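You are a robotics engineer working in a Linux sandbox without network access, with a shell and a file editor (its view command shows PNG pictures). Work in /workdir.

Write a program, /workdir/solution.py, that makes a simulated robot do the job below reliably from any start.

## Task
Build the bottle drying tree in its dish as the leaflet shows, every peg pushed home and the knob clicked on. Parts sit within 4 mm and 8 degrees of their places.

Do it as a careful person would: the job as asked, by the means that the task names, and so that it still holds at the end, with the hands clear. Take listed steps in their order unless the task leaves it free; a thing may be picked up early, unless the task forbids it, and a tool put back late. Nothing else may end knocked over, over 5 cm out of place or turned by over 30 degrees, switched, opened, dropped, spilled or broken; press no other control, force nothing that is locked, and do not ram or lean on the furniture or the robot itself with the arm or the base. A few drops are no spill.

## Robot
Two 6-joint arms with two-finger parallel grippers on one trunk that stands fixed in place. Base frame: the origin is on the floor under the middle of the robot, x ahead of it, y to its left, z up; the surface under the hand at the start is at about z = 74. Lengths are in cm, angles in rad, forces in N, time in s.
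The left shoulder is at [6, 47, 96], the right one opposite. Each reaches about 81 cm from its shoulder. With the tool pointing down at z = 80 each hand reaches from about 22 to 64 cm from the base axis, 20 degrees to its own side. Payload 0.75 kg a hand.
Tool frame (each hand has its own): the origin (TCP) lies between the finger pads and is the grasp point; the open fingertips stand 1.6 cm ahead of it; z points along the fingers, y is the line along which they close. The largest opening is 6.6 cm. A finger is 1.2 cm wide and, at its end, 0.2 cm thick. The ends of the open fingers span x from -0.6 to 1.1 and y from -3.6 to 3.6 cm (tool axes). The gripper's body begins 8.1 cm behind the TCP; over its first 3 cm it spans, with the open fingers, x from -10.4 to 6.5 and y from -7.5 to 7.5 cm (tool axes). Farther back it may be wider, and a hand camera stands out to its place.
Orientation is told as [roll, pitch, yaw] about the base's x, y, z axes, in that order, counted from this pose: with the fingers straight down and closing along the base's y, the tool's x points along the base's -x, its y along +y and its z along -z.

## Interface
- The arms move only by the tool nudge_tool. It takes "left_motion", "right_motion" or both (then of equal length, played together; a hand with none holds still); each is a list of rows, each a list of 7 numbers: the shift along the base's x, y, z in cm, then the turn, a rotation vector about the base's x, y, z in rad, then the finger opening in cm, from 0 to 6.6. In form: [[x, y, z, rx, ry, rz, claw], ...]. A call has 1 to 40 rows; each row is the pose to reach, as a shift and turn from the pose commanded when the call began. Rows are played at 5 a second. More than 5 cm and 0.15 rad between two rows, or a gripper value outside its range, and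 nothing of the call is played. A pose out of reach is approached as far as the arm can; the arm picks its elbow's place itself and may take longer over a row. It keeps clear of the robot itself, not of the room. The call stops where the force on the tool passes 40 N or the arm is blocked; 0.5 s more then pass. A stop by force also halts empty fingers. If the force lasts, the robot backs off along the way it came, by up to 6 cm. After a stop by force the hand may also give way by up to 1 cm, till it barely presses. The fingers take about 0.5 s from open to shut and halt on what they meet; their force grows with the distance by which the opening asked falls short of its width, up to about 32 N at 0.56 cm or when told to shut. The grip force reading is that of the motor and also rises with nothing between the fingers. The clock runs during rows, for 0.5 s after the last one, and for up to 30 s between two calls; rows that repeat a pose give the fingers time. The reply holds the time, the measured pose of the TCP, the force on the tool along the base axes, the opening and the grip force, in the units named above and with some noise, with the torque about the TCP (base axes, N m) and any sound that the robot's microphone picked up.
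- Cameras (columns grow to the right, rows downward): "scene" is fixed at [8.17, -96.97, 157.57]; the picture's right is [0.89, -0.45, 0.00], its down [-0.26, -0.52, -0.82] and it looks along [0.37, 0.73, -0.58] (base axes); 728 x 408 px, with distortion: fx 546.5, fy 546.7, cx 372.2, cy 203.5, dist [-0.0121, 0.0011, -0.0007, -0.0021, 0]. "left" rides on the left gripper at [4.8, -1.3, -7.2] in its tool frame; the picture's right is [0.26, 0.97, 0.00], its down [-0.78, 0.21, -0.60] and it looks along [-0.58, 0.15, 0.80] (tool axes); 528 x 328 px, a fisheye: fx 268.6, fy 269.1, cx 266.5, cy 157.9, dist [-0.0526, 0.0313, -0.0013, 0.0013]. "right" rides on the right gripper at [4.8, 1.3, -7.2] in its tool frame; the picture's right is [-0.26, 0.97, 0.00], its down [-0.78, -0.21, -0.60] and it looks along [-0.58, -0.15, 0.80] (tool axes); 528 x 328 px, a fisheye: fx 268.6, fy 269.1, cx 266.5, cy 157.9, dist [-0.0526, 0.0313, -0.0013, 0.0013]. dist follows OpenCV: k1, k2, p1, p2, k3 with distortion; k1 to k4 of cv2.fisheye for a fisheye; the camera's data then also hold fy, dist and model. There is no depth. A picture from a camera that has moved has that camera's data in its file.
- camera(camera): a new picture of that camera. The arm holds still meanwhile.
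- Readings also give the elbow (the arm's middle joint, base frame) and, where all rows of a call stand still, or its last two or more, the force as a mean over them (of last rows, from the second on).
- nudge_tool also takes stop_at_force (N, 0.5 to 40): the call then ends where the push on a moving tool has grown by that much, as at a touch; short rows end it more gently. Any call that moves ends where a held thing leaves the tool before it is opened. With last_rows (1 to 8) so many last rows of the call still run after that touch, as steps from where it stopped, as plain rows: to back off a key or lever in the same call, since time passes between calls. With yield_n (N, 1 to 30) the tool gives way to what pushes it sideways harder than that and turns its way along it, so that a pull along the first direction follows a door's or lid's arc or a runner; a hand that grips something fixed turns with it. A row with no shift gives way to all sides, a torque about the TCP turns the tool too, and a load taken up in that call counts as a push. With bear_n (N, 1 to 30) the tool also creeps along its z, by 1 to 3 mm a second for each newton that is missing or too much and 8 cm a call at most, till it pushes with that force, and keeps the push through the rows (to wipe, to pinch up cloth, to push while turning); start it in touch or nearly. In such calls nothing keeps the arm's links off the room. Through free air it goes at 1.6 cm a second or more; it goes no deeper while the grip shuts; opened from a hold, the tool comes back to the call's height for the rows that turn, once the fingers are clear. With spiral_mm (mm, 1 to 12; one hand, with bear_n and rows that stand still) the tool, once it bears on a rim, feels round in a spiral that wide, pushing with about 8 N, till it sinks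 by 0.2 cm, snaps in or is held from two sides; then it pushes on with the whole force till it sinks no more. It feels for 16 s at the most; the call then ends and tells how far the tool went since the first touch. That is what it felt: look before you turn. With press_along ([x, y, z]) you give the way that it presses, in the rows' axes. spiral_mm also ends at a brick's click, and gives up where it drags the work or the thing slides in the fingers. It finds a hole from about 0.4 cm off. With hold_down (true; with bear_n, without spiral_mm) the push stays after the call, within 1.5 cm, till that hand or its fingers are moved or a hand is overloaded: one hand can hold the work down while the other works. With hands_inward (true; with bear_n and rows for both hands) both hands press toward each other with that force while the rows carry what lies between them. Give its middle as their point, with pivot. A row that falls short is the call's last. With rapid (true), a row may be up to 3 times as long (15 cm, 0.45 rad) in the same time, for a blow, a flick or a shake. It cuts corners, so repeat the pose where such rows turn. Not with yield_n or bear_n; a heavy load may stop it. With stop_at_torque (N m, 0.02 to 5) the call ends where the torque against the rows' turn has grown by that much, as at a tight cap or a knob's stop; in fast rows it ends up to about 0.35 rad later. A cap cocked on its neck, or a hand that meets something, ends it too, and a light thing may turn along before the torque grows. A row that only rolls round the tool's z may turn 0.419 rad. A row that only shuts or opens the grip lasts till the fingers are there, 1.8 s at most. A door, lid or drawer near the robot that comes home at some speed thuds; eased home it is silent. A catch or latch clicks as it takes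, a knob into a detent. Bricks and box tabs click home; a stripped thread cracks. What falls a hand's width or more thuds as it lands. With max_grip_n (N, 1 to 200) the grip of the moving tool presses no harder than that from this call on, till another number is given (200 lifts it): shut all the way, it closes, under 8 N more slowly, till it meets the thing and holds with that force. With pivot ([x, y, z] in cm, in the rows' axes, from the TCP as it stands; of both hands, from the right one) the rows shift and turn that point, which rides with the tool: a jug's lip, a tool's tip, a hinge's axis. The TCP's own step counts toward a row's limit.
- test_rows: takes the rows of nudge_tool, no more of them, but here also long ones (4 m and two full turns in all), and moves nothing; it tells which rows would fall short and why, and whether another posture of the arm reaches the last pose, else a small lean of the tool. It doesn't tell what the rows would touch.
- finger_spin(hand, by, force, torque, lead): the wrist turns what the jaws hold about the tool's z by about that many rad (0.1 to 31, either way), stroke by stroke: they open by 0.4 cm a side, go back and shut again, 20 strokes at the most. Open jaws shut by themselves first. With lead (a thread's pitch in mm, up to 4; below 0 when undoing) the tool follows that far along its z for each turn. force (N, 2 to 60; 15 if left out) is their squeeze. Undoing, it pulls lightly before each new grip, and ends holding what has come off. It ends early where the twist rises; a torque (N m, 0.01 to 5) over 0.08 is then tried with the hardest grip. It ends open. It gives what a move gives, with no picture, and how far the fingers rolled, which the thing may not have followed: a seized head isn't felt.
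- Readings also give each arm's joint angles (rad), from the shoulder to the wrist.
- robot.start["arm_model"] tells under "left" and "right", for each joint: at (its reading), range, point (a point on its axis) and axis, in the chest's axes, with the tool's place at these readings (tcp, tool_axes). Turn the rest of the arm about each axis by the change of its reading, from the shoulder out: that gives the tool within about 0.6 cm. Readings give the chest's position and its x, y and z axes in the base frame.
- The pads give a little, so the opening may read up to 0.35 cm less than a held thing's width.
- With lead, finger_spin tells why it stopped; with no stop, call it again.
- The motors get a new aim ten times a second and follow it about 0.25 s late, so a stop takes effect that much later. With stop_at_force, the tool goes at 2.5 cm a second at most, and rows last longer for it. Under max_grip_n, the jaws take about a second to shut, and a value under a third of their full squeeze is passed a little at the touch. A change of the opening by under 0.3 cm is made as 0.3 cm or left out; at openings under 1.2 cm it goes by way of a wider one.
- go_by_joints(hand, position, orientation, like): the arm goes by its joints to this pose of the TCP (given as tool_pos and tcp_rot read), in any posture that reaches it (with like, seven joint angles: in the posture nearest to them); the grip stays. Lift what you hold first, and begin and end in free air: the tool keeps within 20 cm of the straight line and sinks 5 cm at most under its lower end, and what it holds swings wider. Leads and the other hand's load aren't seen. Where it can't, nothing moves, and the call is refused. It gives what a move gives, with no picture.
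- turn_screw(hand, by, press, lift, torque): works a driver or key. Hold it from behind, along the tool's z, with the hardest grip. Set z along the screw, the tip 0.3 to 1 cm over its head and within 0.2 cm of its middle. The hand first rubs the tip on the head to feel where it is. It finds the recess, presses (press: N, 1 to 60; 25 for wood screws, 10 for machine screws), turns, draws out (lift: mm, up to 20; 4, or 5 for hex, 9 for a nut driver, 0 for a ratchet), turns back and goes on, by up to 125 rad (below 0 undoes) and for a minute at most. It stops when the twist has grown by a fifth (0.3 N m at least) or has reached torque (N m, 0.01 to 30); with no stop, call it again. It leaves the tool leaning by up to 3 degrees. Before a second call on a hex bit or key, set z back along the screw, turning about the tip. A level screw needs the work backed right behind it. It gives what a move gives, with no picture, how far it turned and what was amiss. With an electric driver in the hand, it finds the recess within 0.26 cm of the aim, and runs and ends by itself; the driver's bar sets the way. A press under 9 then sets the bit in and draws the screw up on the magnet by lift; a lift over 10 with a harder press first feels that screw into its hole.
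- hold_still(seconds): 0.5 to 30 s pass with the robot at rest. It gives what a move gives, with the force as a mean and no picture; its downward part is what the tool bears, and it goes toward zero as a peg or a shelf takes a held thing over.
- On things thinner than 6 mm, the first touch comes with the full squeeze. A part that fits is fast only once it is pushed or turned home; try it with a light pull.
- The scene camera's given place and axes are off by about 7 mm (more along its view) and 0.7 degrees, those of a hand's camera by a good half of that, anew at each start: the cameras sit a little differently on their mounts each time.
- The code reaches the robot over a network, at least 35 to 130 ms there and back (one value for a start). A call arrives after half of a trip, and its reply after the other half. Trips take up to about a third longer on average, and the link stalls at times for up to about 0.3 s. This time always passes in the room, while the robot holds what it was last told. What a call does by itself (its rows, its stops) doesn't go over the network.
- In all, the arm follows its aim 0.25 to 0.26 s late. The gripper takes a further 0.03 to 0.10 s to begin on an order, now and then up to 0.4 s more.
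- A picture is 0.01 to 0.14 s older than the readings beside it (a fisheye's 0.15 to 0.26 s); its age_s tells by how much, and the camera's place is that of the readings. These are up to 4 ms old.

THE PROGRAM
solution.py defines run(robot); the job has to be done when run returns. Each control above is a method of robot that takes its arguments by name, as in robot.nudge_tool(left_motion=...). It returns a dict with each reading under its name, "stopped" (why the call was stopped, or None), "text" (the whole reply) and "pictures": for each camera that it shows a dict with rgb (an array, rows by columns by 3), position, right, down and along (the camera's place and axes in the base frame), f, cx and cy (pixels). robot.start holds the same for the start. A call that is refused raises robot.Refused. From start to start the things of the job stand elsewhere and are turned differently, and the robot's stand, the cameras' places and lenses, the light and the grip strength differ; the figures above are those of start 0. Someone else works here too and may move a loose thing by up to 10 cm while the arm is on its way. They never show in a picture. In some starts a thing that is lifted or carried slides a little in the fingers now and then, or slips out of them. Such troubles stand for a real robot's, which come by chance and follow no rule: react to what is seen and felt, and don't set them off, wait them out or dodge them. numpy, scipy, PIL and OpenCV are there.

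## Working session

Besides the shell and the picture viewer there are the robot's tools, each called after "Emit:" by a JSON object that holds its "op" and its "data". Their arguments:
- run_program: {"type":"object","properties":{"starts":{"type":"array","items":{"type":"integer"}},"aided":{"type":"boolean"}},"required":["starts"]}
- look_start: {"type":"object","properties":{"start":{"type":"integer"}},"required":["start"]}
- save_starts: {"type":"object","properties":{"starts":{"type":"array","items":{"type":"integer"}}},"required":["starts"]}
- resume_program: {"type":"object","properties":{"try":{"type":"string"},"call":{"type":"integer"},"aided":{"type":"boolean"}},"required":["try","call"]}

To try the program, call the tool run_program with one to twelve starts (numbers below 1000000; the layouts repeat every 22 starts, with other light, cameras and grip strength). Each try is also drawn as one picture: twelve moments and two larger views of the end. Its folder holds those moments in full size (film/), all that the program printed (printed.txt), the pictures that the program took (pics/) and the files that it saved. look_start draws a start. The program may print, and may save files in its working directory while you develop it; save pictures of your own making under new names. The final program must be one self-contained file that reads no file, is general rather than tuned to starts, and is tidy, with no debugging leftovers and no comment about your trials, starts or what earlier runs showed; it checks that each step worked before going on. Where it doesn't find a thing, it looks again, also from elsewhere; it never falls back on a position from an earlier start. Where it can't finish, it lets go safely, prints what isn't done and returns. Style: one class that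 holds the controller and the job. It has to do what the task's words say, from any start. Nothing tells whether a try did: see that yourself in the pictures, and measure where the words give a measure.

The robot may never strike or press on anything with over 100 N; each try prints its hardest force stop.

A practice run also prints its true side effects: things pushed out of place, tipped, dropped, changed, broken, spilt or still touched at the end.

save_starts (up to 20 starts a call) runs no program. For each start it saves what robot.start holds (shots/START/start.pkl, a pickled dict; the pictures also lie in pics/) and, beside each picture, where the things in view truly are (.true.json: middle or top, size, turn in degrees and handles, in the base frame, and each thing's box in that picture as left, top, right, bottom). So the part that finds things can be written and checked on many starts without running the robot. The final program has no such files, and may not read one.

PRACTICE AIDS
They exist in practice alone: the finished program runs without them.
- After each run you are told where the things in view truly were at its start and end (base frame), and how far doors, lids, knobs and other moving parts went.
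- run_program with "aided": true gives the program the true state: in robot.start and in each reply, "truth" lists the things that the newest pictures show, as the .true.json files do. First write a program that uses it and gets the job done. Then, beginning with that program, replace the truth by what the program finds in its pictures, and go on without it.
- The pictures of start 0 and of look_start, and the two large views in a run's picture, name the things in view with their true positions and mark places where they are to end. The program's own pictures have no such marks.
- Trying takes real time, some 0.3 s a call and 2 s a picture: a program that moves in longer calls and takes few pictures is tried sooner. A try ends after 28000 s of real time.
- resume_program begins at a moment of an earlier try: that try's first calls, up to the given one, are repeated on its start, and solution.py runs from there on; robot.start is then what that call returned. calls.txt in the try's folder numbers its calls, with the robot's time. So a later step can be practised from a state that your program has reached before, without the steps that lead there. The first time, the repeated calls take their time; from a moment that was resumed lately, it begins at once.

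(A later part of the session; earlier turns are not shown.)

```bash
cd /workdir && cat src/dev.py; cat x.py; cat build.sh; cat ov.py; cat rp.py; ls runs | tail -12
```

```text
import pickle,os,time,traceback
np.set_printoptions(precision=2,suppress=True,linewidth=200)
RESUME=None
MAXSTEPS=999
MAXTROUBLE=5
MAXREAL=3000
class Done(BaseException): pass
class Spy:
    def __init__(s,robot):
        s.r=robot; s.start=robot.start; s.Refused=robot.Refused; s.n=0; s.truth=robot.start.get('truth'); s.log=[]
    def __getattr__(s,k):
        f=getattr(s.r,k)
        def g(**kw):
            o=f(**kw); s.n+=1; s.truth=o.get('truth',s.truth)
            if k=='camera': s.log.append((s.n,k,kw,o))
            return o
        return g
def F(v,d=2): return '('+' '.join('%.*f'%(d,x) for x in v)+')'
def nm(p): return p.kind+str((p.slot-42)//6)
class Dev(TreeBuilder):
    def __init__(s,robot):
        s.robot=Spy(robot); s.steps=0; s.nstep=0; s.troubles=0
        os.makedirs('ov',exist_ok=True); os.makedirs('st',exist_ok=True); s.out=open('dev.txt','w'); s.det=open('det.txt','w'); s.t0=time.time()
        if RESUME:
            s.robot.n,d=pickle.load(open(RESUME,'rb')); s.__dict__.update(d); s.nstep-=1
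        else: super().__init__(s.robot); s.wake()
    def say(s,*a):
        for f in (s.out,s.det): print('[%d]'%s.robot.n,*a,file=f,flush=True)
    def detail(s,*a): print('[%d]  '%s.robot.n,*a,file=s.det,flush=True)
    def note(s,reply):
        super().note(reply)
        if reply['stopped'] or reply.get('heard'): s.say('  !!',reply['stopped'],reply.get('heard'))
        if 'out of reach' in reply['text']: s.say('  !! reach',[(k[:5],v[:150]) for k,v in reply.items() if 'out of reach' in k])
    def checkpoint(s,name):
        d={k:v for k,v in s.__dict__.items() if k not in('robot','out','det','lastfit','t0','steps','troubles')}
        pickle.dump((s.robot.n,d),open(f'st/{name}.pkl','wb'))
    def step(s):
        s.nstep+=1; s.checkpoint('%d'%s.robot.n); s.steps+=1
        if s.steps>MAXSTEPS or s.troubles>=MAXTROUBLE or time.time()-s.t0>MAXREAL: raise Done()
        s.detail('STEP t=%.0f real %.0f'%(s.reading['t'],time.time()-s.t0)); s.n0=s.robot.n
        super().step()
    def attempt(s,f,*a):
        try: f(*a)
        except (Trouble,s.robot.Refused) as e: s.troubles+=1; s.say('TROUBLE',e,'/'.join(dict.fromkeys(x.name for x in traceback.extract_tb(e.__traceback__)[1:])))
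    def new_view(s,arm,picture,width):
        v=super().new_view(arm,picture,width); v.n=s.robot.n; v.big=cv2.resize(picture['rgb'],None,fx=2,fy=2,interpolation=cv2.INTER_CUBIC); v.txt=[]; return v
    def mark(s,v,places,c):
        for p in places: cv2.circle(v.big,(int(p[0]*2+1),int(p[1]*2+1)),1,c,-1)
    def save(s,v): cv2.imwrite('ov/%04d.jpg'%v.n,v.big[::-1,::-1,::-1])
    def align(s,*a,**k):
        s.lastfit=super().align(*a,**k); return s.lastfit
    def true_of(s,p):
        T=[t for t in s.robot.truth or [] if t['name'].split()[-1]==p.kind]
        if not T: return ''
        c=carry(s.place_of(p),UP*{'dish':2.1,'hub':3.5,'peg':4.1,'cup':2.4,'knob':1.8}[p.kind]); t=min(T,key=lambda t:np.linalg.norm(c-t['centre']))
        if np.linalg.norm(c-t['centre'])>4: return 'T?'
        return 'T'+F(c-t['centre'],1)+('y%.0f'%np.degrees(wrapped(heading(s.place_of(p))-np.radians(t['yaw']),QUARTER)) if p.keyed else '')+('t%d'%t['tilt'] if t['tilt'] and p.kind!='peg' else '')
    def track(s,v,p):
        old=p.frame; s.lastfit=None; ok=super().track(v,p); f=s.lastfit
        if f is not None and f.count>=30:
            s.mark(v,f.places,(0,255,0) if ok else (255,128,0))
            if not ok or p.kind!='peg' or f.surprise>12: v.txt.append('%s%s n%d sh%.2f r%.1f su%.0f d%.2f %s'%('' if ok else 'X',nm(p),f.count,f.share,f.redness,f.surprise,np.linalg.norm(p.frame[:3,3]-old[:3,3]),s.true_of(p) if ok else ''))
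        return ok
    def track_load(s,v):
        l=v.arm.load; old=l.frame; ok=super().track_load(v); f=s.lastfit; m=s.true_mount(v.arm); tw=twist_between(m@old,m@l.frame)
        if f is not None: s.mark(v,f.places,(0,255,255) if ok else (255,0,0)); v.txt.append('LOAD%s n%d sh%.2f su%.0f %s%s'%('' if ok else 'X',f.count,f.share,f.surprise,F(tw[:3]*57,0),F(tw[3:])))
        if not ok or np.linalg.norm(carry(m@l.frame@inverse(m@old),PAD)-PAD)>.3 or np.linalg.norm(tw[:3])>.07: s.say('  load',v.arm.name,nm(l.part),v.txt[-1:] )
        return ok
    def try_place(s,v,p,place):
        s.lastfit=None; super().try_place(v,p,place); f=s.lastfit; ok=p.state=='glimpsed'
        if f is not None: s.mark(v,f.places,(255,255,0) if ok else (255,0,255)); v.txt.append('%s%s%s n%d sh%.2f su%.0f'%('+' if ok else '-',nm(p),F(place[:2],0),f.count,f.share,f.surprise))
    def watch(s,a):
        before=[p.state for p in s.parts]; v=super().watch(a); s.save(v); s.detail('see',a.name[0],' | '.join(v.txt))
        for p,b in zip(s.parts,before):
            if p.state=='missing' and b!='missing': s.say('  gone',nm(p),b,F(p.frame[:2,3],0))
        return v
    def find_fingers(s,v):
        ok=super().find_fingers(v); s.detail('fingers',v.arm.name,ok,v.arm.errors[15:18]); return ok
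    def key_spin(s,v,frame,outline):
        r=super().key_spin(v,frame,outline); s.say('  key',v.arm.name,r and '%.0f'%np.degrees(r))
        if r is not None: f=spun(frame,r); s.mark(v,s.pixels(v,carry(f,outline(f)[0])),(255,0,255))
        s.save(v); return r
    def search(s):
        super().search(); s.say('search: unfound',[nm(p) for p in s.unfound()],' '.join(nm(p)+F(p.frame[:2,3],0) for p in s.those(None,'loose') if p.kind not in('peg','holder')))
    def take(s,T):
        s.detail('take',*['%s %s lean %.2f'%(t.arm.name,nm(t.part),np.arccos(min(1,-t.hold[2,2]))) for t in T]); super().take(T)
    def note_load(s,t):
        miss=twist_between(inverse(t.hold),inverse(s.tool(t.arm))@t.part.frame); c=carry(inverse(s.tool(t.arm))@t.part.frame@t.hold,PAD)-PAD
        (s.say if np.linalg.norm(c)>.3 else s.detail)('  got',t.arm.name[0],nm(t.part),'off',F(c),F(miss[:3]*57,0),'w',s.width(t.arm)); super().note_load(t)
    def shake(s,moves,*a,**k):
        super().shake(moves,*a,**k)
        if getattr(s,'pressing',None): s.pressing[1].append('%.0fN '%np.linalg.norm(moves[0][2])+''.join(F(s.off_seat(t)) for t in s.pressing[0]))
    def line_up(s,T):
        s.pressing=(T,[])
        try: super().line_up(T)
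        finally: L=s.pressing[1]; s.pressing=None; s.detail('line_up',' '.join(x[3:] for x in L[-4:]))
    def press(s,T,trial):
        s.pressing=(T,['from '+''.join(F(s.off_seat(t)) for t in T)]); r=None
        try: r=super().press(T,trial); return r
        finally:
            L=s.pressing[1]; s.pressing=None; s.detail('press','\n      '.join(L)); s.say('  press',r,L[0][5:],'->',L[-1])
    def assemble(s,T):
        s.say('assemble@%d'%s.n0,*['%s %s c%.1f'%(t.arm.name[0],nm(t.part),t.cost) for t in T],'t=%.0f'%s.reading['t']); super().assemble(T)
    def leave(s,T):
        if T: s.say('  leave',*['%.2f'%s.off_seat(t)[2] for t in T])
        super().leave(T)
    def check_seats(s,A,P):
        P0=list(P); super().check_seats(A,P)
        s.say('  seat',*[nm(p)+F((inverse(p.parent.frame@p.seat)@p.frame)[:3,3])+(' PROUD' if p.proud else '') for p in P0],s.true_of(P0[0]) if len(P0)==1 else '')
    def move_tree(s,t,M):
        n=s.n0; super().move_tree(t,M); s.say('move@%d'%n,t.arm.name[0],'lean %.1f'%np.arccos(min(1,-t.hold[2,2])),'by %.0f'%np.degrees(heading(M[-1])),'turned %.0f'%np.degrees(s.turned),F(s.dish.frame[:2,3],1),s.true_of(t.part),s.tree())
    def tree(s):
        T=sorted([t for t in s.robot.truth or [] if t['name'].split()[-1] in('hub','dish') and np.linalg.norm(np.subtract(t['centre'][:2],s.dish.frame[:2,3]))<4],key=lambda t:t['centre'][2])
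        return 'true yaws '+' '.join('%d%s'%(t['yaw'],'/t%d'%t['tilt'] if t['tilt'] else '') for t in T) if T else ''
    def put_down(s,a,f): s.say('put_down',nm(a.load.part),F(f[:2,3],0)); super().put_down(a,f)
    def lose(s,a): s.say('  LOST',nm(a.load.part),F(s.tool(a)[:3,3],0)); super().lose(a)
def job(s): s.build()
def run(robot):
    s=Dev(robot)
    try: job(s)
    except Done: pass
    except Exception: s.say(traceback.format_exc()); print(traceback.format_exc())
    s.say('END t=%.0f real %.0f'%(s.reading['t'],time.time()-s.t0),s.undone(lambda p:not p.proud))
    pickle.dump(s.robot.log,open('log.pkl','wb'))
MAXTROUBLE=3; MAXREAL=2400
def job(s):
    d=[t for t in s.robot.truth if t['name'].endswith('dish')][0]['centre']
    if d[0]>55 or d[1]<-8:
        def add_pegs(hub):
            n=len(s.those('hub','built'))
            s.add_part(s.those(STACK[n+1],'loose','held'),STACK[n+1],hub)
        s.add_pegs=add_pegs; old=s.checkpoint
        def cp(name): del s.add_pegs,s.checkpoint; old(name); s.add_pegs=add_pegs; s.checkpoint=cp
        s.checkpoint=cp; KIT['peg'].count=0
    s.build()
#!/bin/bash
cd /workdir; if [ -z "$1" ]; then cat src/[0-9]*.py src/zz_run.py > solution.py; else cat src/[0-9]*.py src/dev.py "$@" > solution.py; fi; python3 -m py_compile solution.py
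import sys,glob,cv2,vis,pickle
r=glob.glob(f'/workdir/runs/{sys.argv[1]}*')[0]; ims=[]; L=None
for n in sys.argv[3:]:
    im=cv2.imread(f'{r}/ov/{int(n):04d}.jpg')
    if im is None:
        L=L or pickle.load(open(r+'/log.pkl','rb')); o=[o for m,c,k,o in L if m==int(n)][0]; im=cv2.resize(list(o['pictures'].values())[0]['rgb'][::-1,::-1,::-1],None,fx=2,fy=2)
    if sys.argv[2]=='c': im=im[220:,300:760]
    im=im.copy(); cv2.putText(im,n,(8,28),0,1,(0,255,255),2); ims.append(im[...,::-1])
vis.mont(ims,4 if sys.argv[2]=='c' else min(len(ims),2 if len(ims)<5 else 3),'v/a.png',1 if sys.argv[2]=='c' else (.8 if len(ims)<5 else .55))
"""offline replay helper: st(run,n) -> Dev state without robot; pic(run,n) -> camera reply"""
import pickle,sys,numpy as np,os,cv2,time
import solution as S
sys.modules['__main__'].__dict__.update({k:v for k,v in S.__dict__.items() if not k.startswith('__')})
class R0: 
    n=0; truth=None
    class Refused(Exception): pass
def st(run,n):
    s=S.Dev.__new__(S.Dev); s.robot=R0(); s.robot.n,d=pickle.load(open(f'/workdir/runs/{run}/st/{n}.pkl','rb')); s.__dict__.update(d)
    s.out=open('/dev/null','w'); s.det=sys.stdout; s.t0=time.time(); os.makedirs('/workdir/ov',exist_ok=True); return s
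_L={}
def pic(run,n):
    if run not in _L: _L[run]={m:o for m,c,k,o in pickle.load(open(f'/workdir/runs/{run}/log.pkl','rb'))}
    return _L[run][n]
def use(s,run,n):
    o=pic(run,n); s.robot.n=n; s.robot.truth=o.get('truth'); s.robot.camera=lambda camera:o
    if 'left_tool_pos' in o: s.reading=o
    return s.arms[list(o['pictures'])[0]]
019_start2
019_start5
020_start2
021_start2
022_start13
022_start17
022_start2
022_start5
023_start13
023_start17
023_start2
023_start5
```

```bash
cd /workdir && for r in 13 2 5 17; do echo "== $r"; awk '/assemble@.*knob/{f=1} f' runs/023_start$r/det.txt | grep -v '^\[[0-9]*\] *see' | cut -c1-170 | head -42; done
```

```text
== 13
[557] assemble@556 r knob17 c1.7 t=1029
[571]   line_up (0.01 0.01 3.63) (-0.10 -0.00 2.99) (0.08 -0.03 3.57) (-0.07 -0.04 2.23)
[577]   !! None snap
[582]   press from (-0.07 -0.04 2.23)
      3N (-0.09 -0.01 1.87)
      3N (-0.16 -0.06 1.85)
      6N (0.10 -0.02 1.84)
      9N (-0.11 -0.08 1.83)
      12N (-0.07 -0.17 1.80)
      15N (0.01 0.05 1.71)
      18N (0.08 0.08 1.72)
      21N (0.12 0.02 1.67)
      24N (0.15 0.02 1.66)
      27N (0.26 -0.04 1.68)
      30N (0.35 -0.04 1.64)
[582]   press True (-0.07 -0.04 2.23) -> 30N (0.35 -0.04 1.64)
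[585]   leave 1.54
[589]   seat knob17(0.00 -0.02 1.32) PROUD 
[589]   STEP t=1087 real 1857
[589] assemble@589 r knob17 c0.2 t=1087
[589]   take right knob17 lean 0.35
[599]     got r knob17 off (-0.16 0.06 0.02) (-0 -0 0) w 2.83
[609]   press from (-0.08 -0.06 1.38)
      3N (-0.01 -0.08 1.39)
      6N (-0.07 -0.09 1.37)
      9N (-0.02 -0.10 1.36)
      12N (-0.04 -0.05 1.35)
      15N (-0.19 -0.03 1.36)
      18N (-0.27 -0.01 1.32)
      21N (-0.17 0.02 1.30)
      24N (-0.25 0.03 1.30)
      27N (-0.39 0.03 1.26)
      30N (-0.34 0.05 1.23)
[609]   press True (-0.08 -0.06 1.38) -> 30N (-0.34 0.05 1.23)
[611]   leave 1.58
[614]   seat knob17(-0.05 0.01 1.37) PROUD 
[614]   STEP t=1134 real 1947
[614] assemble@614 r knob17 c0.2 t=1134
[614]   take right knob17 lean 0.35
[623]     got r knob17 off (0.16 -0.07 0.08) (0 0 -0) w 2.83
[633]   press from (-0.09 0.09 1.39)
      3N (0.02 0.01 1.37)
== 2
[221] assemble@220 r knob17 c0.6 t=368
[236]   line_up (0.03 0.11 3.80) (0.07 0.01 3.52) (-0.10 -0.12 2.65) (-0.06 -0.08 2.27)
[243]   !! None snap
[247]   press from (-0.06 -0.08 2.27)
      3N (-0.14 0.11 1.37)
      3N (0.04 -0.01 1.36)
      6N (-0.10 0.04 1.38)
      9N (-0.11 0.02 1.36)
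      12N (-0.08 0.08 1.35)
      15N (-0.23 0.12 1.33)
      18N (-0.16 0.13 1.23)
      21N (-0.27 0.20 1.21)
      24N (-0.20 0.18 1.19)
      27N (-0.25 0.22 1.17)
      30N (-0.36 0.29 1.08)
[247]   press True (-0.06 -0.08 2.27) -> 30N (-0.36 0.29 1.08)
[250]   leave 1.26
[254]   seat knob17(-0.02 0.03 1.18) PROUD 
[254]   STEP t=425 real 545
[254] assemble@254 l knob17 c0.5 t=425
[254]   take left knob17 lean 0.80
[264]     got l knob17 off (0.02 -0.10 0.07) (0 0 -0) w 2.85
[275]   press from (-0.06 0.11 1.22)
      3N (0.13 0.16 1.19)
      6N (0.14 0.13 1.19)
      9N (0.08 0.14 1.19)
      12N (-0.04 0.06 1.13)
      15N (-0.08 0.09 1.13)
      18N (-0.17 0.05 1.14)
      21N (-0.13 -0.06 1.08)
      24N (-0.14 -0.08 1.05)
      27N (-0.23 -0.13 1.01)
      30N (-0.53 -0.08 -0.24)
      30N (-0.43 -0.02 -0.98)
[275]   press True (-0.06 0.11 1.22) -> 30N (-0.43 -0.02 -0.98)
[276]   !! None pop
[277]   load left knob17 ['LOADX n72 sh0.39 su7 (0 0 0)(0.00 0.00 0.00)']
[277]   leave -0.97
[280]   seat knob17(-0.02 -0.02 1.33) PROUD 
[280]   STEP t=480 real 675
[280] assemble@280 l knob17 c0.5 t=480
[280]   take left knob17 lean 0.80
== 5
[644] assemble@643 r knob17 c0.0 t=1180
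[659]   line_up (-0.09 -0.05 3.69) (0.01 -0.10 3.21) (-0.08 -0.03 2.87) (0.14 -0.04 2.71)
[668]   !! None snap
[671]   press from (0.14 -0.04 2.71)
      3N (-0.09 -0.11 1.75)
      3N (0.01 -0.00 1.31)
      3N (0.04 0.01 1.32)
      6N (0.03 0.05 1.33)
      9N (-0.03 0.03 1.33)
      12N (0.01 0.00 1.34)
      15N (-0.11 -0.07 1.33)
      18N (-0.17 -0.09 1.31)
      21N (-0.12 -0.05 1.23)
      24N (-0.18 -0.08 1.21)
      27N (-0.17 -0.06 1.20)
      30N (-0.22 -0.05 1.20)
[671]   press True (0.14 -0.04 2.71) -> 30N (-0.22 -0.05 1.20)
[674]   leave 1.29
[678]   seat knob17(-0.03 0.00 1.23) PROUD 
[678]   STEP t=1239 real 2012
[678] assemble@678 l knob17 c0.3 t=1239
[678]   take left knob17 lean 0.50
[688]   got l knob17 off (-0.04 0.11 0.31) (-0 -0 -0) w 2.84
[698]   press from (-0.07 -0.12 1.29)
      3N (0.05 -0.06 1.23)
      6N (0.03 -0.01 1.22)
      9N (0.06 -0.03 1.22)
      12N (-0.02 -0.03 1.22)
      15N (-0.15 -0.01 1.20)
      18N (-0.04 -0.01 1.21)
      21N (-0.07 -0.02 1.19)
      24N (-0.22 -0.05 1.17)
      27N (-0.19 0.02 1.17)
      30N (-0.21 0.02 1.16)
[698]   press True (-0.07 -0.12 1.29) -> 30N (-0.21 0.02 1.16)
[700]   leave 1.46
[703]   seat knob17(-0.04 -0.00 1.29) PROUD 
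[703]   STEP t=1285 real 2105
[703] assemble@703 l knob17 c0.3 t=1285
[703]   take left knob17 lean 0.50
[712]     got l knob17 off (0.05 -0.08 -0.00) (0 -0 -0) w 2.84
[722]   press from (-0.07 0.08 1.30)
== 17
[224] assemble@223 r knob17 c0.0 t=369
[238]   line_up (0.04 0.01 3.64) (0.00 -0.01 3.19) (0.02 -0.03 3.04) (-0.12 0.03 2.75)
[246]   !! None snap
[250]   press from (-0.12 0.03 2.75)
      3N (-0.12 0.02 2.20)
      3N (-0.01 0.08 1.56)
      3N (-0.12 0.09 1.58)
      6N (-0.00 0.09 1.52)
      9N (-0.09 0.14 1.54)
      12N (-0.12 0.12 1.53)
      15N (-0.20 0.07 1.50)
      18N (-0.19 0.14 1.40)
      21N (-0.22 0.15 1.39)
      24N (-0.20 0.13 1.38)
      27N (-0.20 0.11 1.38)
      30N (-0.23 0.14 1.38)
[250]   press True (-0.12 0.03 2.75) -> 30N (-0.23 0.14 1.38)
[253]   leave 1.44
[257]   seat knob17(-0.01 0.02 1.27) PROUD 
[257]   STEP t=424 real 565
[257] assemble@257 r knob17 c0.2 t=424
[257]   take right knob17 lean 0.35
[267]     got r knob17 off (0.06 0.03 0.07) (-0 0 -0) w 2.86
[277]   press from (-0.08 -0.01 1.35)
      3N (0.13 -0.03 1.37)
      6N (0.02 -0.04 1.37)
      9N (0.01 -0.04 1.37)
      12N (-0.07 -0.02 1.36)
      15N (-0.09 -0.03 1.35)
      18N (-0.14 -0.03 1.35)
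      21N (-0.11 -0.04 1.34)
      24N (-0.11 -0.05 1.34)
      27N (-0.27 -0.02 1.33)
      30N (-0.11 -0.02 1.34)
[277]   press True (-0.08 -0.01 1.35) -> 30N (-0.11 -0.02 1.34)
[279]   leave 1.56
[282]   seat knob17(-0.06 0.01 1.37) PROUD 
[282]   STEP t=470 real 665
[282] assemble@282 r knob17 c0.2 t=470
[282]   take right knob17 lean 0.35
[291]     got r knob17 off (-0.01 0.07 0.04) (-0 0 0) w 2.83
[301]   press from (-0.09 -0.06 1.38)
```

```bash
cd /workdir && cat runs/023_start13/dev.txt | cut -c1-200 | head -120; ls runs/023_start13 | head -20
```

```text
[24]   gone peg4 glimpsed (67 -44)
[32]   gone peg7 glimpsed (65 -32)
[36]   gone knob17 glimpsed (40 -23)
[44]   gone peg7 glimpsed (67 -33)
[52]   gone peg7 glimpsed (71 -28)
[70] search: unfound [] dish0(37 -1) hub13(42 -19) hub14(40 15) hub15(24 19) cup16(28 -18) knob17(21 5)
[72]   key right -0
[74]   key right -2
[85] assemble@84 l hub14 c0.1 t=143
[105]   press True (-0.16 0.03 1.71) -> 4N (-0.06 -0.01 0.16)
[108]   leave 0.16
[112]   seat hub14(0.00 0.02 0.03) T(0.3 -0.3 -0.0)y-1
[125] assemble@124 l peg7 c0.0 r peg1 c0.1 t=212
[146]   press True (-0.09 -0.08 1.93)(-0.01 -0.00 1.86) -> 9N (-0.16 0.14 -0.21)(0.14 -0.06 -0.12)
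[149]   leave 0.03 0.05
[153]   seat peg7(-0.02 0.02 0.09) peg1(0.03 0.00 0.15) 
[163]   got r hub14 off (-0.08 -0.10 -0.33) (0 -0 -0) w 1.49
[168] move@153 r lean 0.0 by -89 turned -88 (37.3 -1.2) T(0.3 -0.4 -0.0)y-1 true yaws -172 96
[181] assemble@180 l peg8 c0.1 r peg2 c0.1 t=319
[206]   press True (0.03 0.05 1.78)(0.03 -0.00 1.89) -> 21N (0.06 0.10 -0.60)(0.14 -0.07 -0.41)
[209]   leave -0.40 -0.20
[213]   seat peg8(0.01 0.01 0.02) peg2(0.02 -0.00 0.09) 
[223] assemble@222 l hub15 c0.0 t=395
[243]   press True (-0.02 -0.01 1.49) -> 4N (-0.10 -0.07 0.23)
[246]   leave 0.22
[250]   seat hub15(-0.03 -0.01 0.06) T(0.3 -0.4 -0.0)y-0
[263] assemble@262 l peg9 c0.3 r peg3 c0.6 t=463
[289]   !! stopped in row 3 (left hand): the force on the tool passed its limit at 40 N (the readings are from after the stop); the commanded pose is now the measured one None
[291]   press None (-0.16 0.09 1.95)(0.06 -0.05 1.77) -> 21N (-0.20 0.03 -0.28)(0.10 -0.05 -0.22)
[294]   leave -0.08 -0.05
[298]   seat peg9(0.01 -0.02 0.11) peg3(0.00 0.00 0.07) 
[298] TROUBLE an arm was stopped on its way step/add_pegs/assemble/press/shake/perform
[313] move@298 r lean 0.2 by 37 turned -51 (37.7 -1.6) T(0.3 -0.3 -0.1)y-1 true yaws -140 131 88
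[326] assemble@325 l peg10 c0.1 r peg6 c0.1 t=585
[350]   press True (-0.08 0.18 1.97)(-0.01 0.05 1.75) -> 18N (0.06 0.14 -0.40)(0.08 -0.05 -0.58)
[353]   leave -0.41 -0.35
[357]   seat peg10(0.04 0.00 0.04) peg6(0.04 -0.02 0.16) 
[367] assemble@366 r hub13 c0.0 t=661
[388]   press True (0.07 -0.01 1.20) -> 4N (0.03 0.00 0.09)
[391]   leave 0.18
[395]   seat hub13(0.01 0.03 0.07) T(0.2 -0.3 -0.0)y-0
[408] assemble@407 l peg12 c0.4 r peg5 c0.3 t=730
[432]   press True (0.16 0.00 1.83)(0.16 0.09 2.13) -> 15N (0.19 0.06 -0.52)(0.00 -0.04 -0.06)
[435]   leave -0.31 -0.04
[439]   seat peg12(-0.01 0.05 0.06) peg5(0.04 0.00 0.05) 
[452] assemble@451 l peg11 c0.5 r peg4 c0.5 t=814
[474]   press True (-0.02 -0.05 1.94)(0.22 0.04 1.73) -> 15N (-0.06 0.09 0.07)(0.13 0.03 -0.59)
[477]   leave -0.03 -0.36
[481]   seat peg11(0.01 0.01 0.05) peg4(0.03 0.01 0.15) 
[496] move@481 l lean 0.4 by 52 turned 0 (37.2 -1.6) T(0.1 -0.3 -0.1)y-0 true yaws -94 177 135 -89
[511]   key left -26
[516]   key left -28
[518] assemble@517 r cup16 c0.0 t=956
[539]   press True (0.01 -0.11 1.53) -> 4N (-0.03 -0.01 0.09)
[542]   leave 0.07
[546]   seat cup16(-0.03 -0.02 0.07) 
[557] assemble@556 r knob17 c1.7 t=1029
[577]   !! None snap
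[582]   press True (-0.07 -0.04 2.23) -> 30N (0.35 -0.04 1.64)
[585]   leave 1.54
[589]   seat knob17(0.00 -0.02 1.32) PROUD 
[589] assemble@589 r knob17 c0.2 t=1087
[609]   press True (-0.08 -0.06 1.38) -> 30N (-0.34 0.05 1.23)
[611]   leave 1.58
[614]   seat knob17(-0.05 0.01 1.37) PROUD 
[614] assemble@614 r knob17 c0.2 t=1134
[633]   press True (-0.09 0.09 1.39) -> 30N (-0.17 0.07 1.08)
[635]   load right knob17 ['LOAD n102 sh0.89 su14 (0 -0 -1)(-0.13 -0.04 -0.35)']
[635]   leave 1.56
[638]   seat knob17(-0.05 0.01 1.38) PROUD 
[640] END t=1182 real 2043 {'knob': 1}
calls.txt
det.txt
dev.txt
film
film.png
log.pkl
ov
pics
printed.txt
solution.py
st
```

```bash
cd /workdir && cat layouts.py | head -30; python3 layouts.py | cut -c1-200; cat dry.py
```

```text
import json,glob,numpy as np,pickle
def layout(n):
    T={}
    for f in glob.glob(f'/workdir/shots/{n}/pics/*.true.json'):
        for t in json.load(open(f))['things']: T[(t['name'].split()[-1],*np.round(t['centre'][:2]))]=t
    return [(k[0],t['centre'][0],t['centre'][1],t['yaw']) for k,t in T.items()]
if __name__=='__main__':
    for n in range(20):
        L=layout(n); P=np.array([l[1:3] for l in L if l[0]=='peg'])
        print(n,len(P),P.min(0),P.max(0),[(l[0][0],*l[1:]) for l in L if l[0]!='peg'])
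0 12 [ 40.9 -39.1] [58.3 30. ] [('d', 49.5, -4.3, -78.0), ('h', 56.3, 17.0, 88.0), ('h', 56.5, -22.1, -90.0), ('h', 43.6, 14.1, -105.0)]
1 12 [ 40.4 -24.7] [58.9 44.6] [('d', 52.2, 9.9, -91.0), ('h', 55.6, 26.6, -174.0), ('h', 56.3, -7.7, -91.0), ('h', 36.4, 15.2, -70.0)]
2 12 [ 45.8 -29.8] [63.5 39.3] [('d', 57.1, 4.7, -91.0), ('h', 59.9, 24.5, 95.0), ('h', 40.1, -14.1, -17.0), ('h', 41.4, 22.5, 115.0)]
3 12 [ 40.  -32.2] [57.4 36.9] [('d', 51.2, 2.3, -90.0), ('h', 53.6, 18.1, 163.0), ('h', 55.8, -15.1, -90.0), ('h', 34.2, 6.4, 126.0)]
4 12 [ 26.  -25.5] [43.  43.5] [('d', 37.0, 9.0, -90.0), ('h', 41.5, 26.5, -90.0), ('h', 41.5, -8.5, -90.0), ('h', 23.3, 24.7, 3.0)]
5 12 [ 36.2 -34.2] [53.3 34.9] [('d', 47.3, 0.3, -90.0), ('h', 51.2, 22.4, -1.0), ('h', 51.8, -17.1, -90.0), ('h', 31.5, 17.1, -41.0)]
6 12 [ 31.6 -46.9] [48.7 22.1] [('d', 42.7, -12.4, -90.0), ('h', 42.2, 8.7, -17.0), ('h', 38.6, -32.7, -82.0), ('h', 26.1, -3.9, 36.0)]
7 12 [ 40.2 -31.1] [57.7 38. ] [('d', 54.2, 5.4, 9.0), ('h', 54.5, 25.1, -171.0), ('h', 46.7, -14.5, -42.0), ('h', 34.9, 21.2, -28.0)]
8 11 [ 35.6 -43.4] [54.  25.9] [('d', 47.3, -8.7, -89.0), ('h', 51.4, 8.9, -89.0), ('h', 30.8, -24.4, -102.0), ('h', 31.1, 10.1, 48.0), ('c', 32.7, -13.0, -119.0)]
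9 12 [ 40.2 -44. ] [57.7 25.1] [('d', 54.6, -10.1, 180.0), ('h', 56.1, 8.0, -90.0), ('h', 51.5, -28.6, 30.0), ('h', 39.1, 11.1, 64.0)]
10 12 [ 36.6 -38.1] [54.2 31.1] [('d', 47.9, -3.5, -89.0), ('h', 51.6, 17.2, -84.0), ('h', 31.2, -5.1, -65.0), ('h', 31.0, 8.0, 169.0)]
11 12 [ 46.  -35.5] [63.  33.5] [('d', 57.0, -1.0, -90.0), ('h', 61.3, 17.8, 47.0), ('h', 61.5, -18.5, -90.0), ('h', 49.9, 19.7, 79.0)]
12 12 [ 30.7 -33.6] [48.3 35.5] [('d', 42.0, 1.0, -89.0), ('h', 45.9, 20.3, 11.0), ('h', 25.4, -16.0, -43.0), ('h', 25.7, -4.4, 79.0)]
13 12 [ 26.  -35.5] [43.  33.5] [('d', 37.0, -1.0, -90.0), ('h', 39.6, 15.2, -114.0), ('h', 41.5, -18.5, -90.0), ('h', 23.4, 18.9, 15.0)]
14 12 [ 30.4 -38.6] [47.9 30.5] [('d', 41.6, -4.1, -90.0), ('h', 46.3, 13.4, -90.0), ('h', 46.0, -21.6, -90.0), ('h', 35.6, 15.0, -170.0)]
15 12 [ 46.1 -34.7] [63.5 34.4] [('d', 50.6, -1.0, -97.0), ('h', 61.6, 15.8, -93.0), ('h', 61.9, -17.6, -90.0), ('h', 45.8, 16.2, -89.0)]
16 12 [ 40.7 -45.7] [58.2 23.5] [('d', 51.9, -11.1, -90.0), ('h', 56.3, 6.4, -90.0), ('h', 56.7, -32.4, 106.0), ('h', 46.5, 4.7, 11.0)]
17 12 [ 36.  -45.5] [53.  23.5] [('d', 47.0, -11.0, -90.0), ('h', 44.5, 9.8, 36.0), ('h', 51.5, -28.5, -90.0), ('h', 30.6, 3.3, 48.0)]
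18 12 [ 40.4 -44.7] [58.4 24.6] [('d', 51.9, -10.1, -91.0), ('h', 51.0, 7.7, 83.0), ('h', 56.1, -27.7, -91.0), ('h', 37.9, 10.1, 45.0)]
19 12 [ 46.  -30.5] [63.  38.5] [('d', 47.3, 2.6, 10.0), ('h', 60.5, 22.0, 141.0), ('h', 61.4, -15.9, -76.0), ('h', 44.6, 19.7, 161.0)]
import pickle,sys,time,glob,traceback
exec(''.join(open(f).read() for f in sorted(glob.glob('/workdir/src/[0-9]*.py'))))
from layouts import layout
np.set_printoptions(precision=1,suppress=True,linewidth=170)
class Ref(Exception): pass
class Dry(TreeBuilder):
    def __init__(s,n,seed,verbose):
        super().__init__(Record(start=pickle.load(open(f'/workdir/shots/{n}/start.pkl','rb')),Refused=Ref))
        s.q={h:s.solve(a,s.read_pose(h)) for h,a in s.arms.items()}; s.log=[]; s.v=verbose; s.rows=0; s.pics=0; s.mingap=9
        rng=np.random.default_rng(seed); L=layout(n); P=np.array([l[1:3] for l in L if l[0]=='peg']); c=(P.min(0)+P.max(0))/2+[2.5,0]
        L=[l for l in L if l[0] in('dish','hub')]+[('peg',c[0]+dx,c[1]+dy,0) for dx in(-11,-2.5,6) for dy in(-34.5,-28.5,28.5,34.5)]
        def put(k,x,y,yaw):
            p=s.those(k,'missing')[0]; p.frame=pose(about_z(np.radians(yaw)),[x,y,75]); p.keyed=k in('hub','dish'); s.confirm(p)
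        for l in L: put(*l)
        for k in('cup','knob'):
            while 1:
                x,y=max(c[0]+rng.uniform(-17,-10),20.4),c[1]+rng.uniform(-23,23)
                if s.vacant(k,np.array([x,y]),2.5): put(k,x,y,0); break
        if seed>=100:
            for _ in range(2):
                p=rng.choice([p for p in s.parts if p.kind in('hub','cup','knob')])
                for _ in range(50):
                    a=rng.uniform(0,6.3); t=p.frame[:3,3]+rng.uniform(5,10)*np.array([np.cos(a),np.sin(a),0])
                    if s.vacant(p.kind,t,1.5,p) and max(20.4,c[0]-19)<t[0]<c[0]+10: p.frame=pose(about_z(rng.uniform(0,6)),t); break
        for a in s.arms.values(): a.calibrated=True
    def aim_for(s,arm,q,push=None): return q
    def joints(s,a): return s.q[a.name]
    def width(s,a): return a.opening if a.opening else KIT[s.kind].width if not a.load else KIT[a.load.part.kind].width
    def play(s,paths):
        s.rows+=max(map(len,paths.values()))+3
        for h,p in paths.items(): s.q[h]=p[-1]; s.arms[h].aim=s.chain(s.arms[h],p[-1])[0]
        return True
    def watch(s,a): s.pics+=1; return Record(found=s.those(None,'loose','held','built'))
    def say(s,x): s.log.append(x); s.v and print(x)
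    def d(s,t): return '%s%s/%.1f c%.1f'%(t.arm.name[0].upper(),t.part.kind[0],np.arccos(min(1,-t.hold[2,2])),getattr(t,'cost',0))
    def take(s,T):
        s.kind=T[0].part.kind
        if T[0].part.state=='loose' and s.kind!='peg' and not any('!!' in l for l in s.log[-1:]): s.say('take '+s.d(T[0]))
        super().take(T)
    def assemble(s,T):
        if T[0].part.kind=='peg': s.say('[%.1f]'%sum(t.cost for t in T))
        super().assemble(T)
    def post_lookout(s,t): super().post_lookout(t); len(t.eyes)<2 and s.say("NOLOOK")
    def turn_tree(s,h,a): t=s.turned; super().turn_tree(h,a); s.say('T%.0f/%.0f'%(np.degrees(s.turned-t),np.degrees(a)))
    def draw_near(s,h): p=s.dish.frame[:2,3]; super().draw_near(h); s.say('D%s'%(s.dish.frame[:2,3]-p))
    def put_down(s,a,f): s.say('PUTDOWN %s'%f[:2,3]); super().put_down(a,f)
    def key_cup(s,a):
        S=s.showings(a); o=s.other(a); o.opening=OPEN
        for t,e in S[:2]: s.travel(a,t); a.way_out=t; s.travel(o,e)
        s.say('key %d'%len(S)); sp=np.random.uniform(0,1.6); a.load.frame=spun(a.load.frame,sp); a.load.part.keyed=True; s.travel(o,s.parking(o))
    def attempt(s,f,*a):
        try: f(*a)
        except Trouble as e:
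            m='!!'+str(e)+'@'+'/'.join(x.name for x in traceback.extract_tb(e.__traceback__)[1:-1])
            if m not in s.log[-2:]: s.say(m)
if __name__=='__main__':
    seed=int(sys.argv[1])
    for n in map(int,sys.argv[2:]):
        t=time.time(); b=Dry(n,seed+n,0); print(n,[(p.kind[0],*np.round(p.frame[:2,3]).astype(int).tolist()) for p in b.parts if p.kind in('dish','hub','cup','knob')],end=' ')
        b.build(); print('  ',' '.join(b.log),'| rows',b.rows,'pics',b.pics,'%.0fs'%(time.time()-t),flush=True)
```

Emit:
{"op": "look_start", "data": {"start": 19}}

```text
t: 0.0
left_tool_pos: [32.83, 13.22, 101.76]
left_tcp_rot: [0.017, 0.014, -0.003]
left_wrist_force: [-0.2, 0.5, 0.1]
left_ft_torque: [-0.02, 0.0, -0.01]
left_width: 6.59
left_grasp_force: 0.1
left_joint angles: [0.899, 0.265, 0.0, 1.361, 0.0, 1.538, 0.895]
left_elbow: [14.5, 36.3, 123.41]
right_tool_pos: [32.99, -12.57, 103.58]
right_tcp_rot: [-0.016, 0.014, 0.003]
right_wrist_force: [-0.6, 0.2, -0.6]
right_ft_torque: [0.0, -0.03, -0.01]
right_width: 6.59
right_grasp_force: 0.1
right_joint angles: [0.906, 0.286, 0.0, 1.269, 0.002, 1.607, 0.901]
right_elbow: [14.79, -35.8, 123.07]
chest position: [0.0, -0.0, 95.99]
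chest axes: [[1.0, -0.0002, 0.0], [0.0002, 1.0, 0.0], [0.0, 0.0, 1.0]]
pictures: runs/024_start19/pics/000_scene.png, runs/024_start19/pics/000_right.png, runs/024_start19/pics/000_left.png
```

```bash
cd /workdir && python3 -c "
import cv2
im=cv2.imread('runs/024_start19/pics/000_scene.png'); print(im.shape)
cv2.imwrite('v/a.png',cv2.resize(im,None,fx=2,fy=2,interpolation=cv2.INTER_CUBIC))"
```

```text
(408, 728, 3)
```

View /workdir/v/a.png

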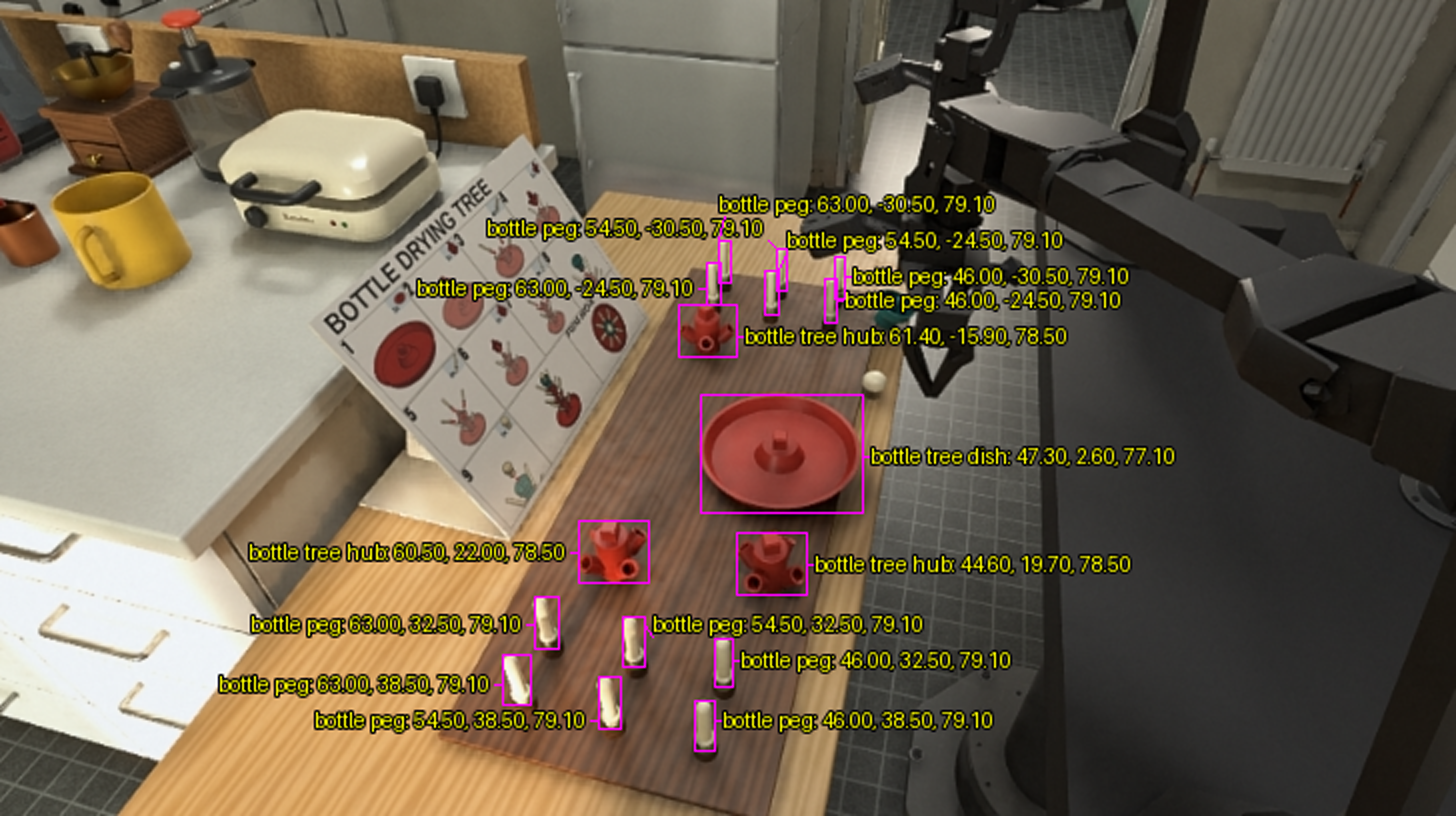

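```bash
cd /workdir && python3 -c "
import cv2,numpy as np
im=cv2.imread('shots/19/pics/000_scene.png'); a=cv2.resize(im[130:230,380:500],None,fx=6,fy=6,interpolation=cv2.INTER_CUBIC)
b=cv2.imread('shots/19/pics/000_right.png')[::-1,::-1]; c=cv2.imread('shots/19/pics/000_left.png')[::-1,::-1]
r=np.vstack([c,b]); a=np.vstack([a,np.zeros((56,720,3),np.uint8)])
cv2.imwrite('v/a.png',np.hstack([a,r]))"
```

```text
(no output)
```

View /workdir/v/a.png

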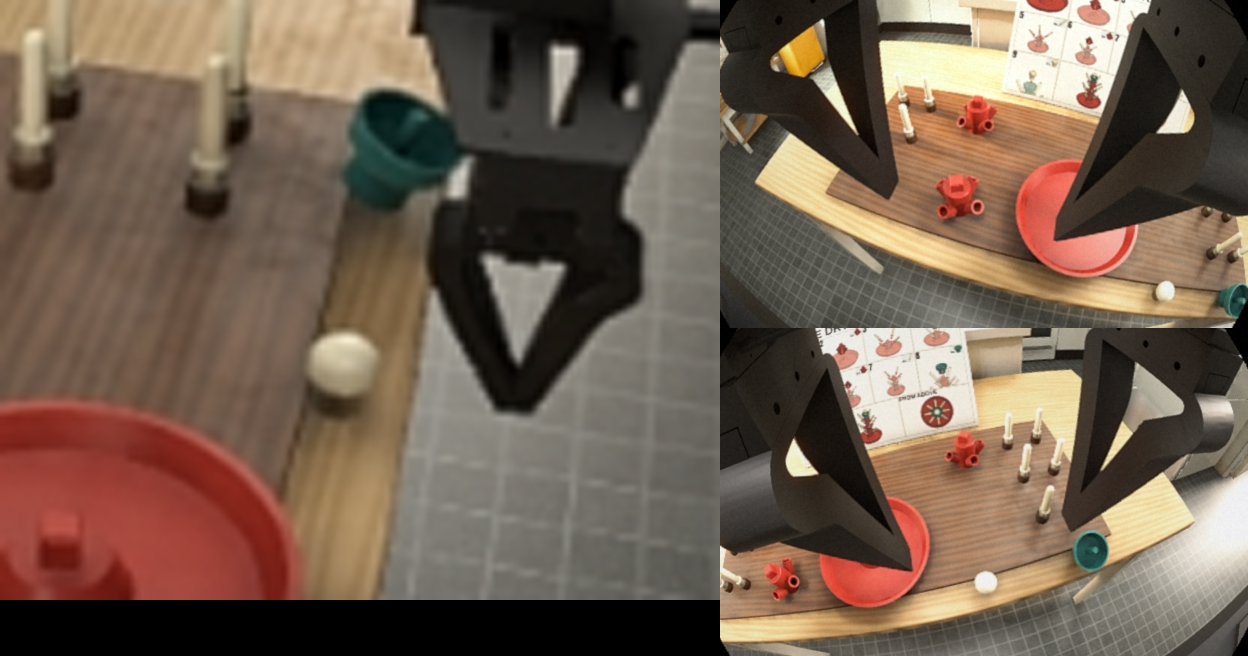

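```bash
cd /workdir && python3 -c "
import cv2,numpy as np
ims=[]
for n in range(20):
    c=cv2.imread(f'shots/{n}/pics/000_left.png')[::-1,::-1][140:]; b=cv2.imread(f'shots/{n}/pics/000_right.png')[::-1,::-1][140:]
    im=np.hstack([c,b]).copy(); cv2.putText(im,str(n),(8,28),0,1,(0,255,255),2); ims.append(cv2.resize(im,None,fx=.85,fy=.85,interpolation=cv2.INTER_AREA))
cv2.imwrite('v/a.png',np.vstack([np.hstack(ims[k:k+2]) for k in range(0,20,2)]))
im=cv2.imread('shots/19/pics/000_scene.png'); cv2.imwrite('v/b.png',cv2.resize(im[330:408,200:430],None,fx=5,fy=5,interpolation=cv2.INTER_CUBIC))
"; grep -h -o '"name": "[^"]*"' shots/*/pics/*.true.json | sort | uniq -c
```

```text
    717 "name": "bottle peg"
     60 "name": "bottle tree dish"
    180 "name": "bottle tree hub"
      3 "name": "teal stopper cup"
```

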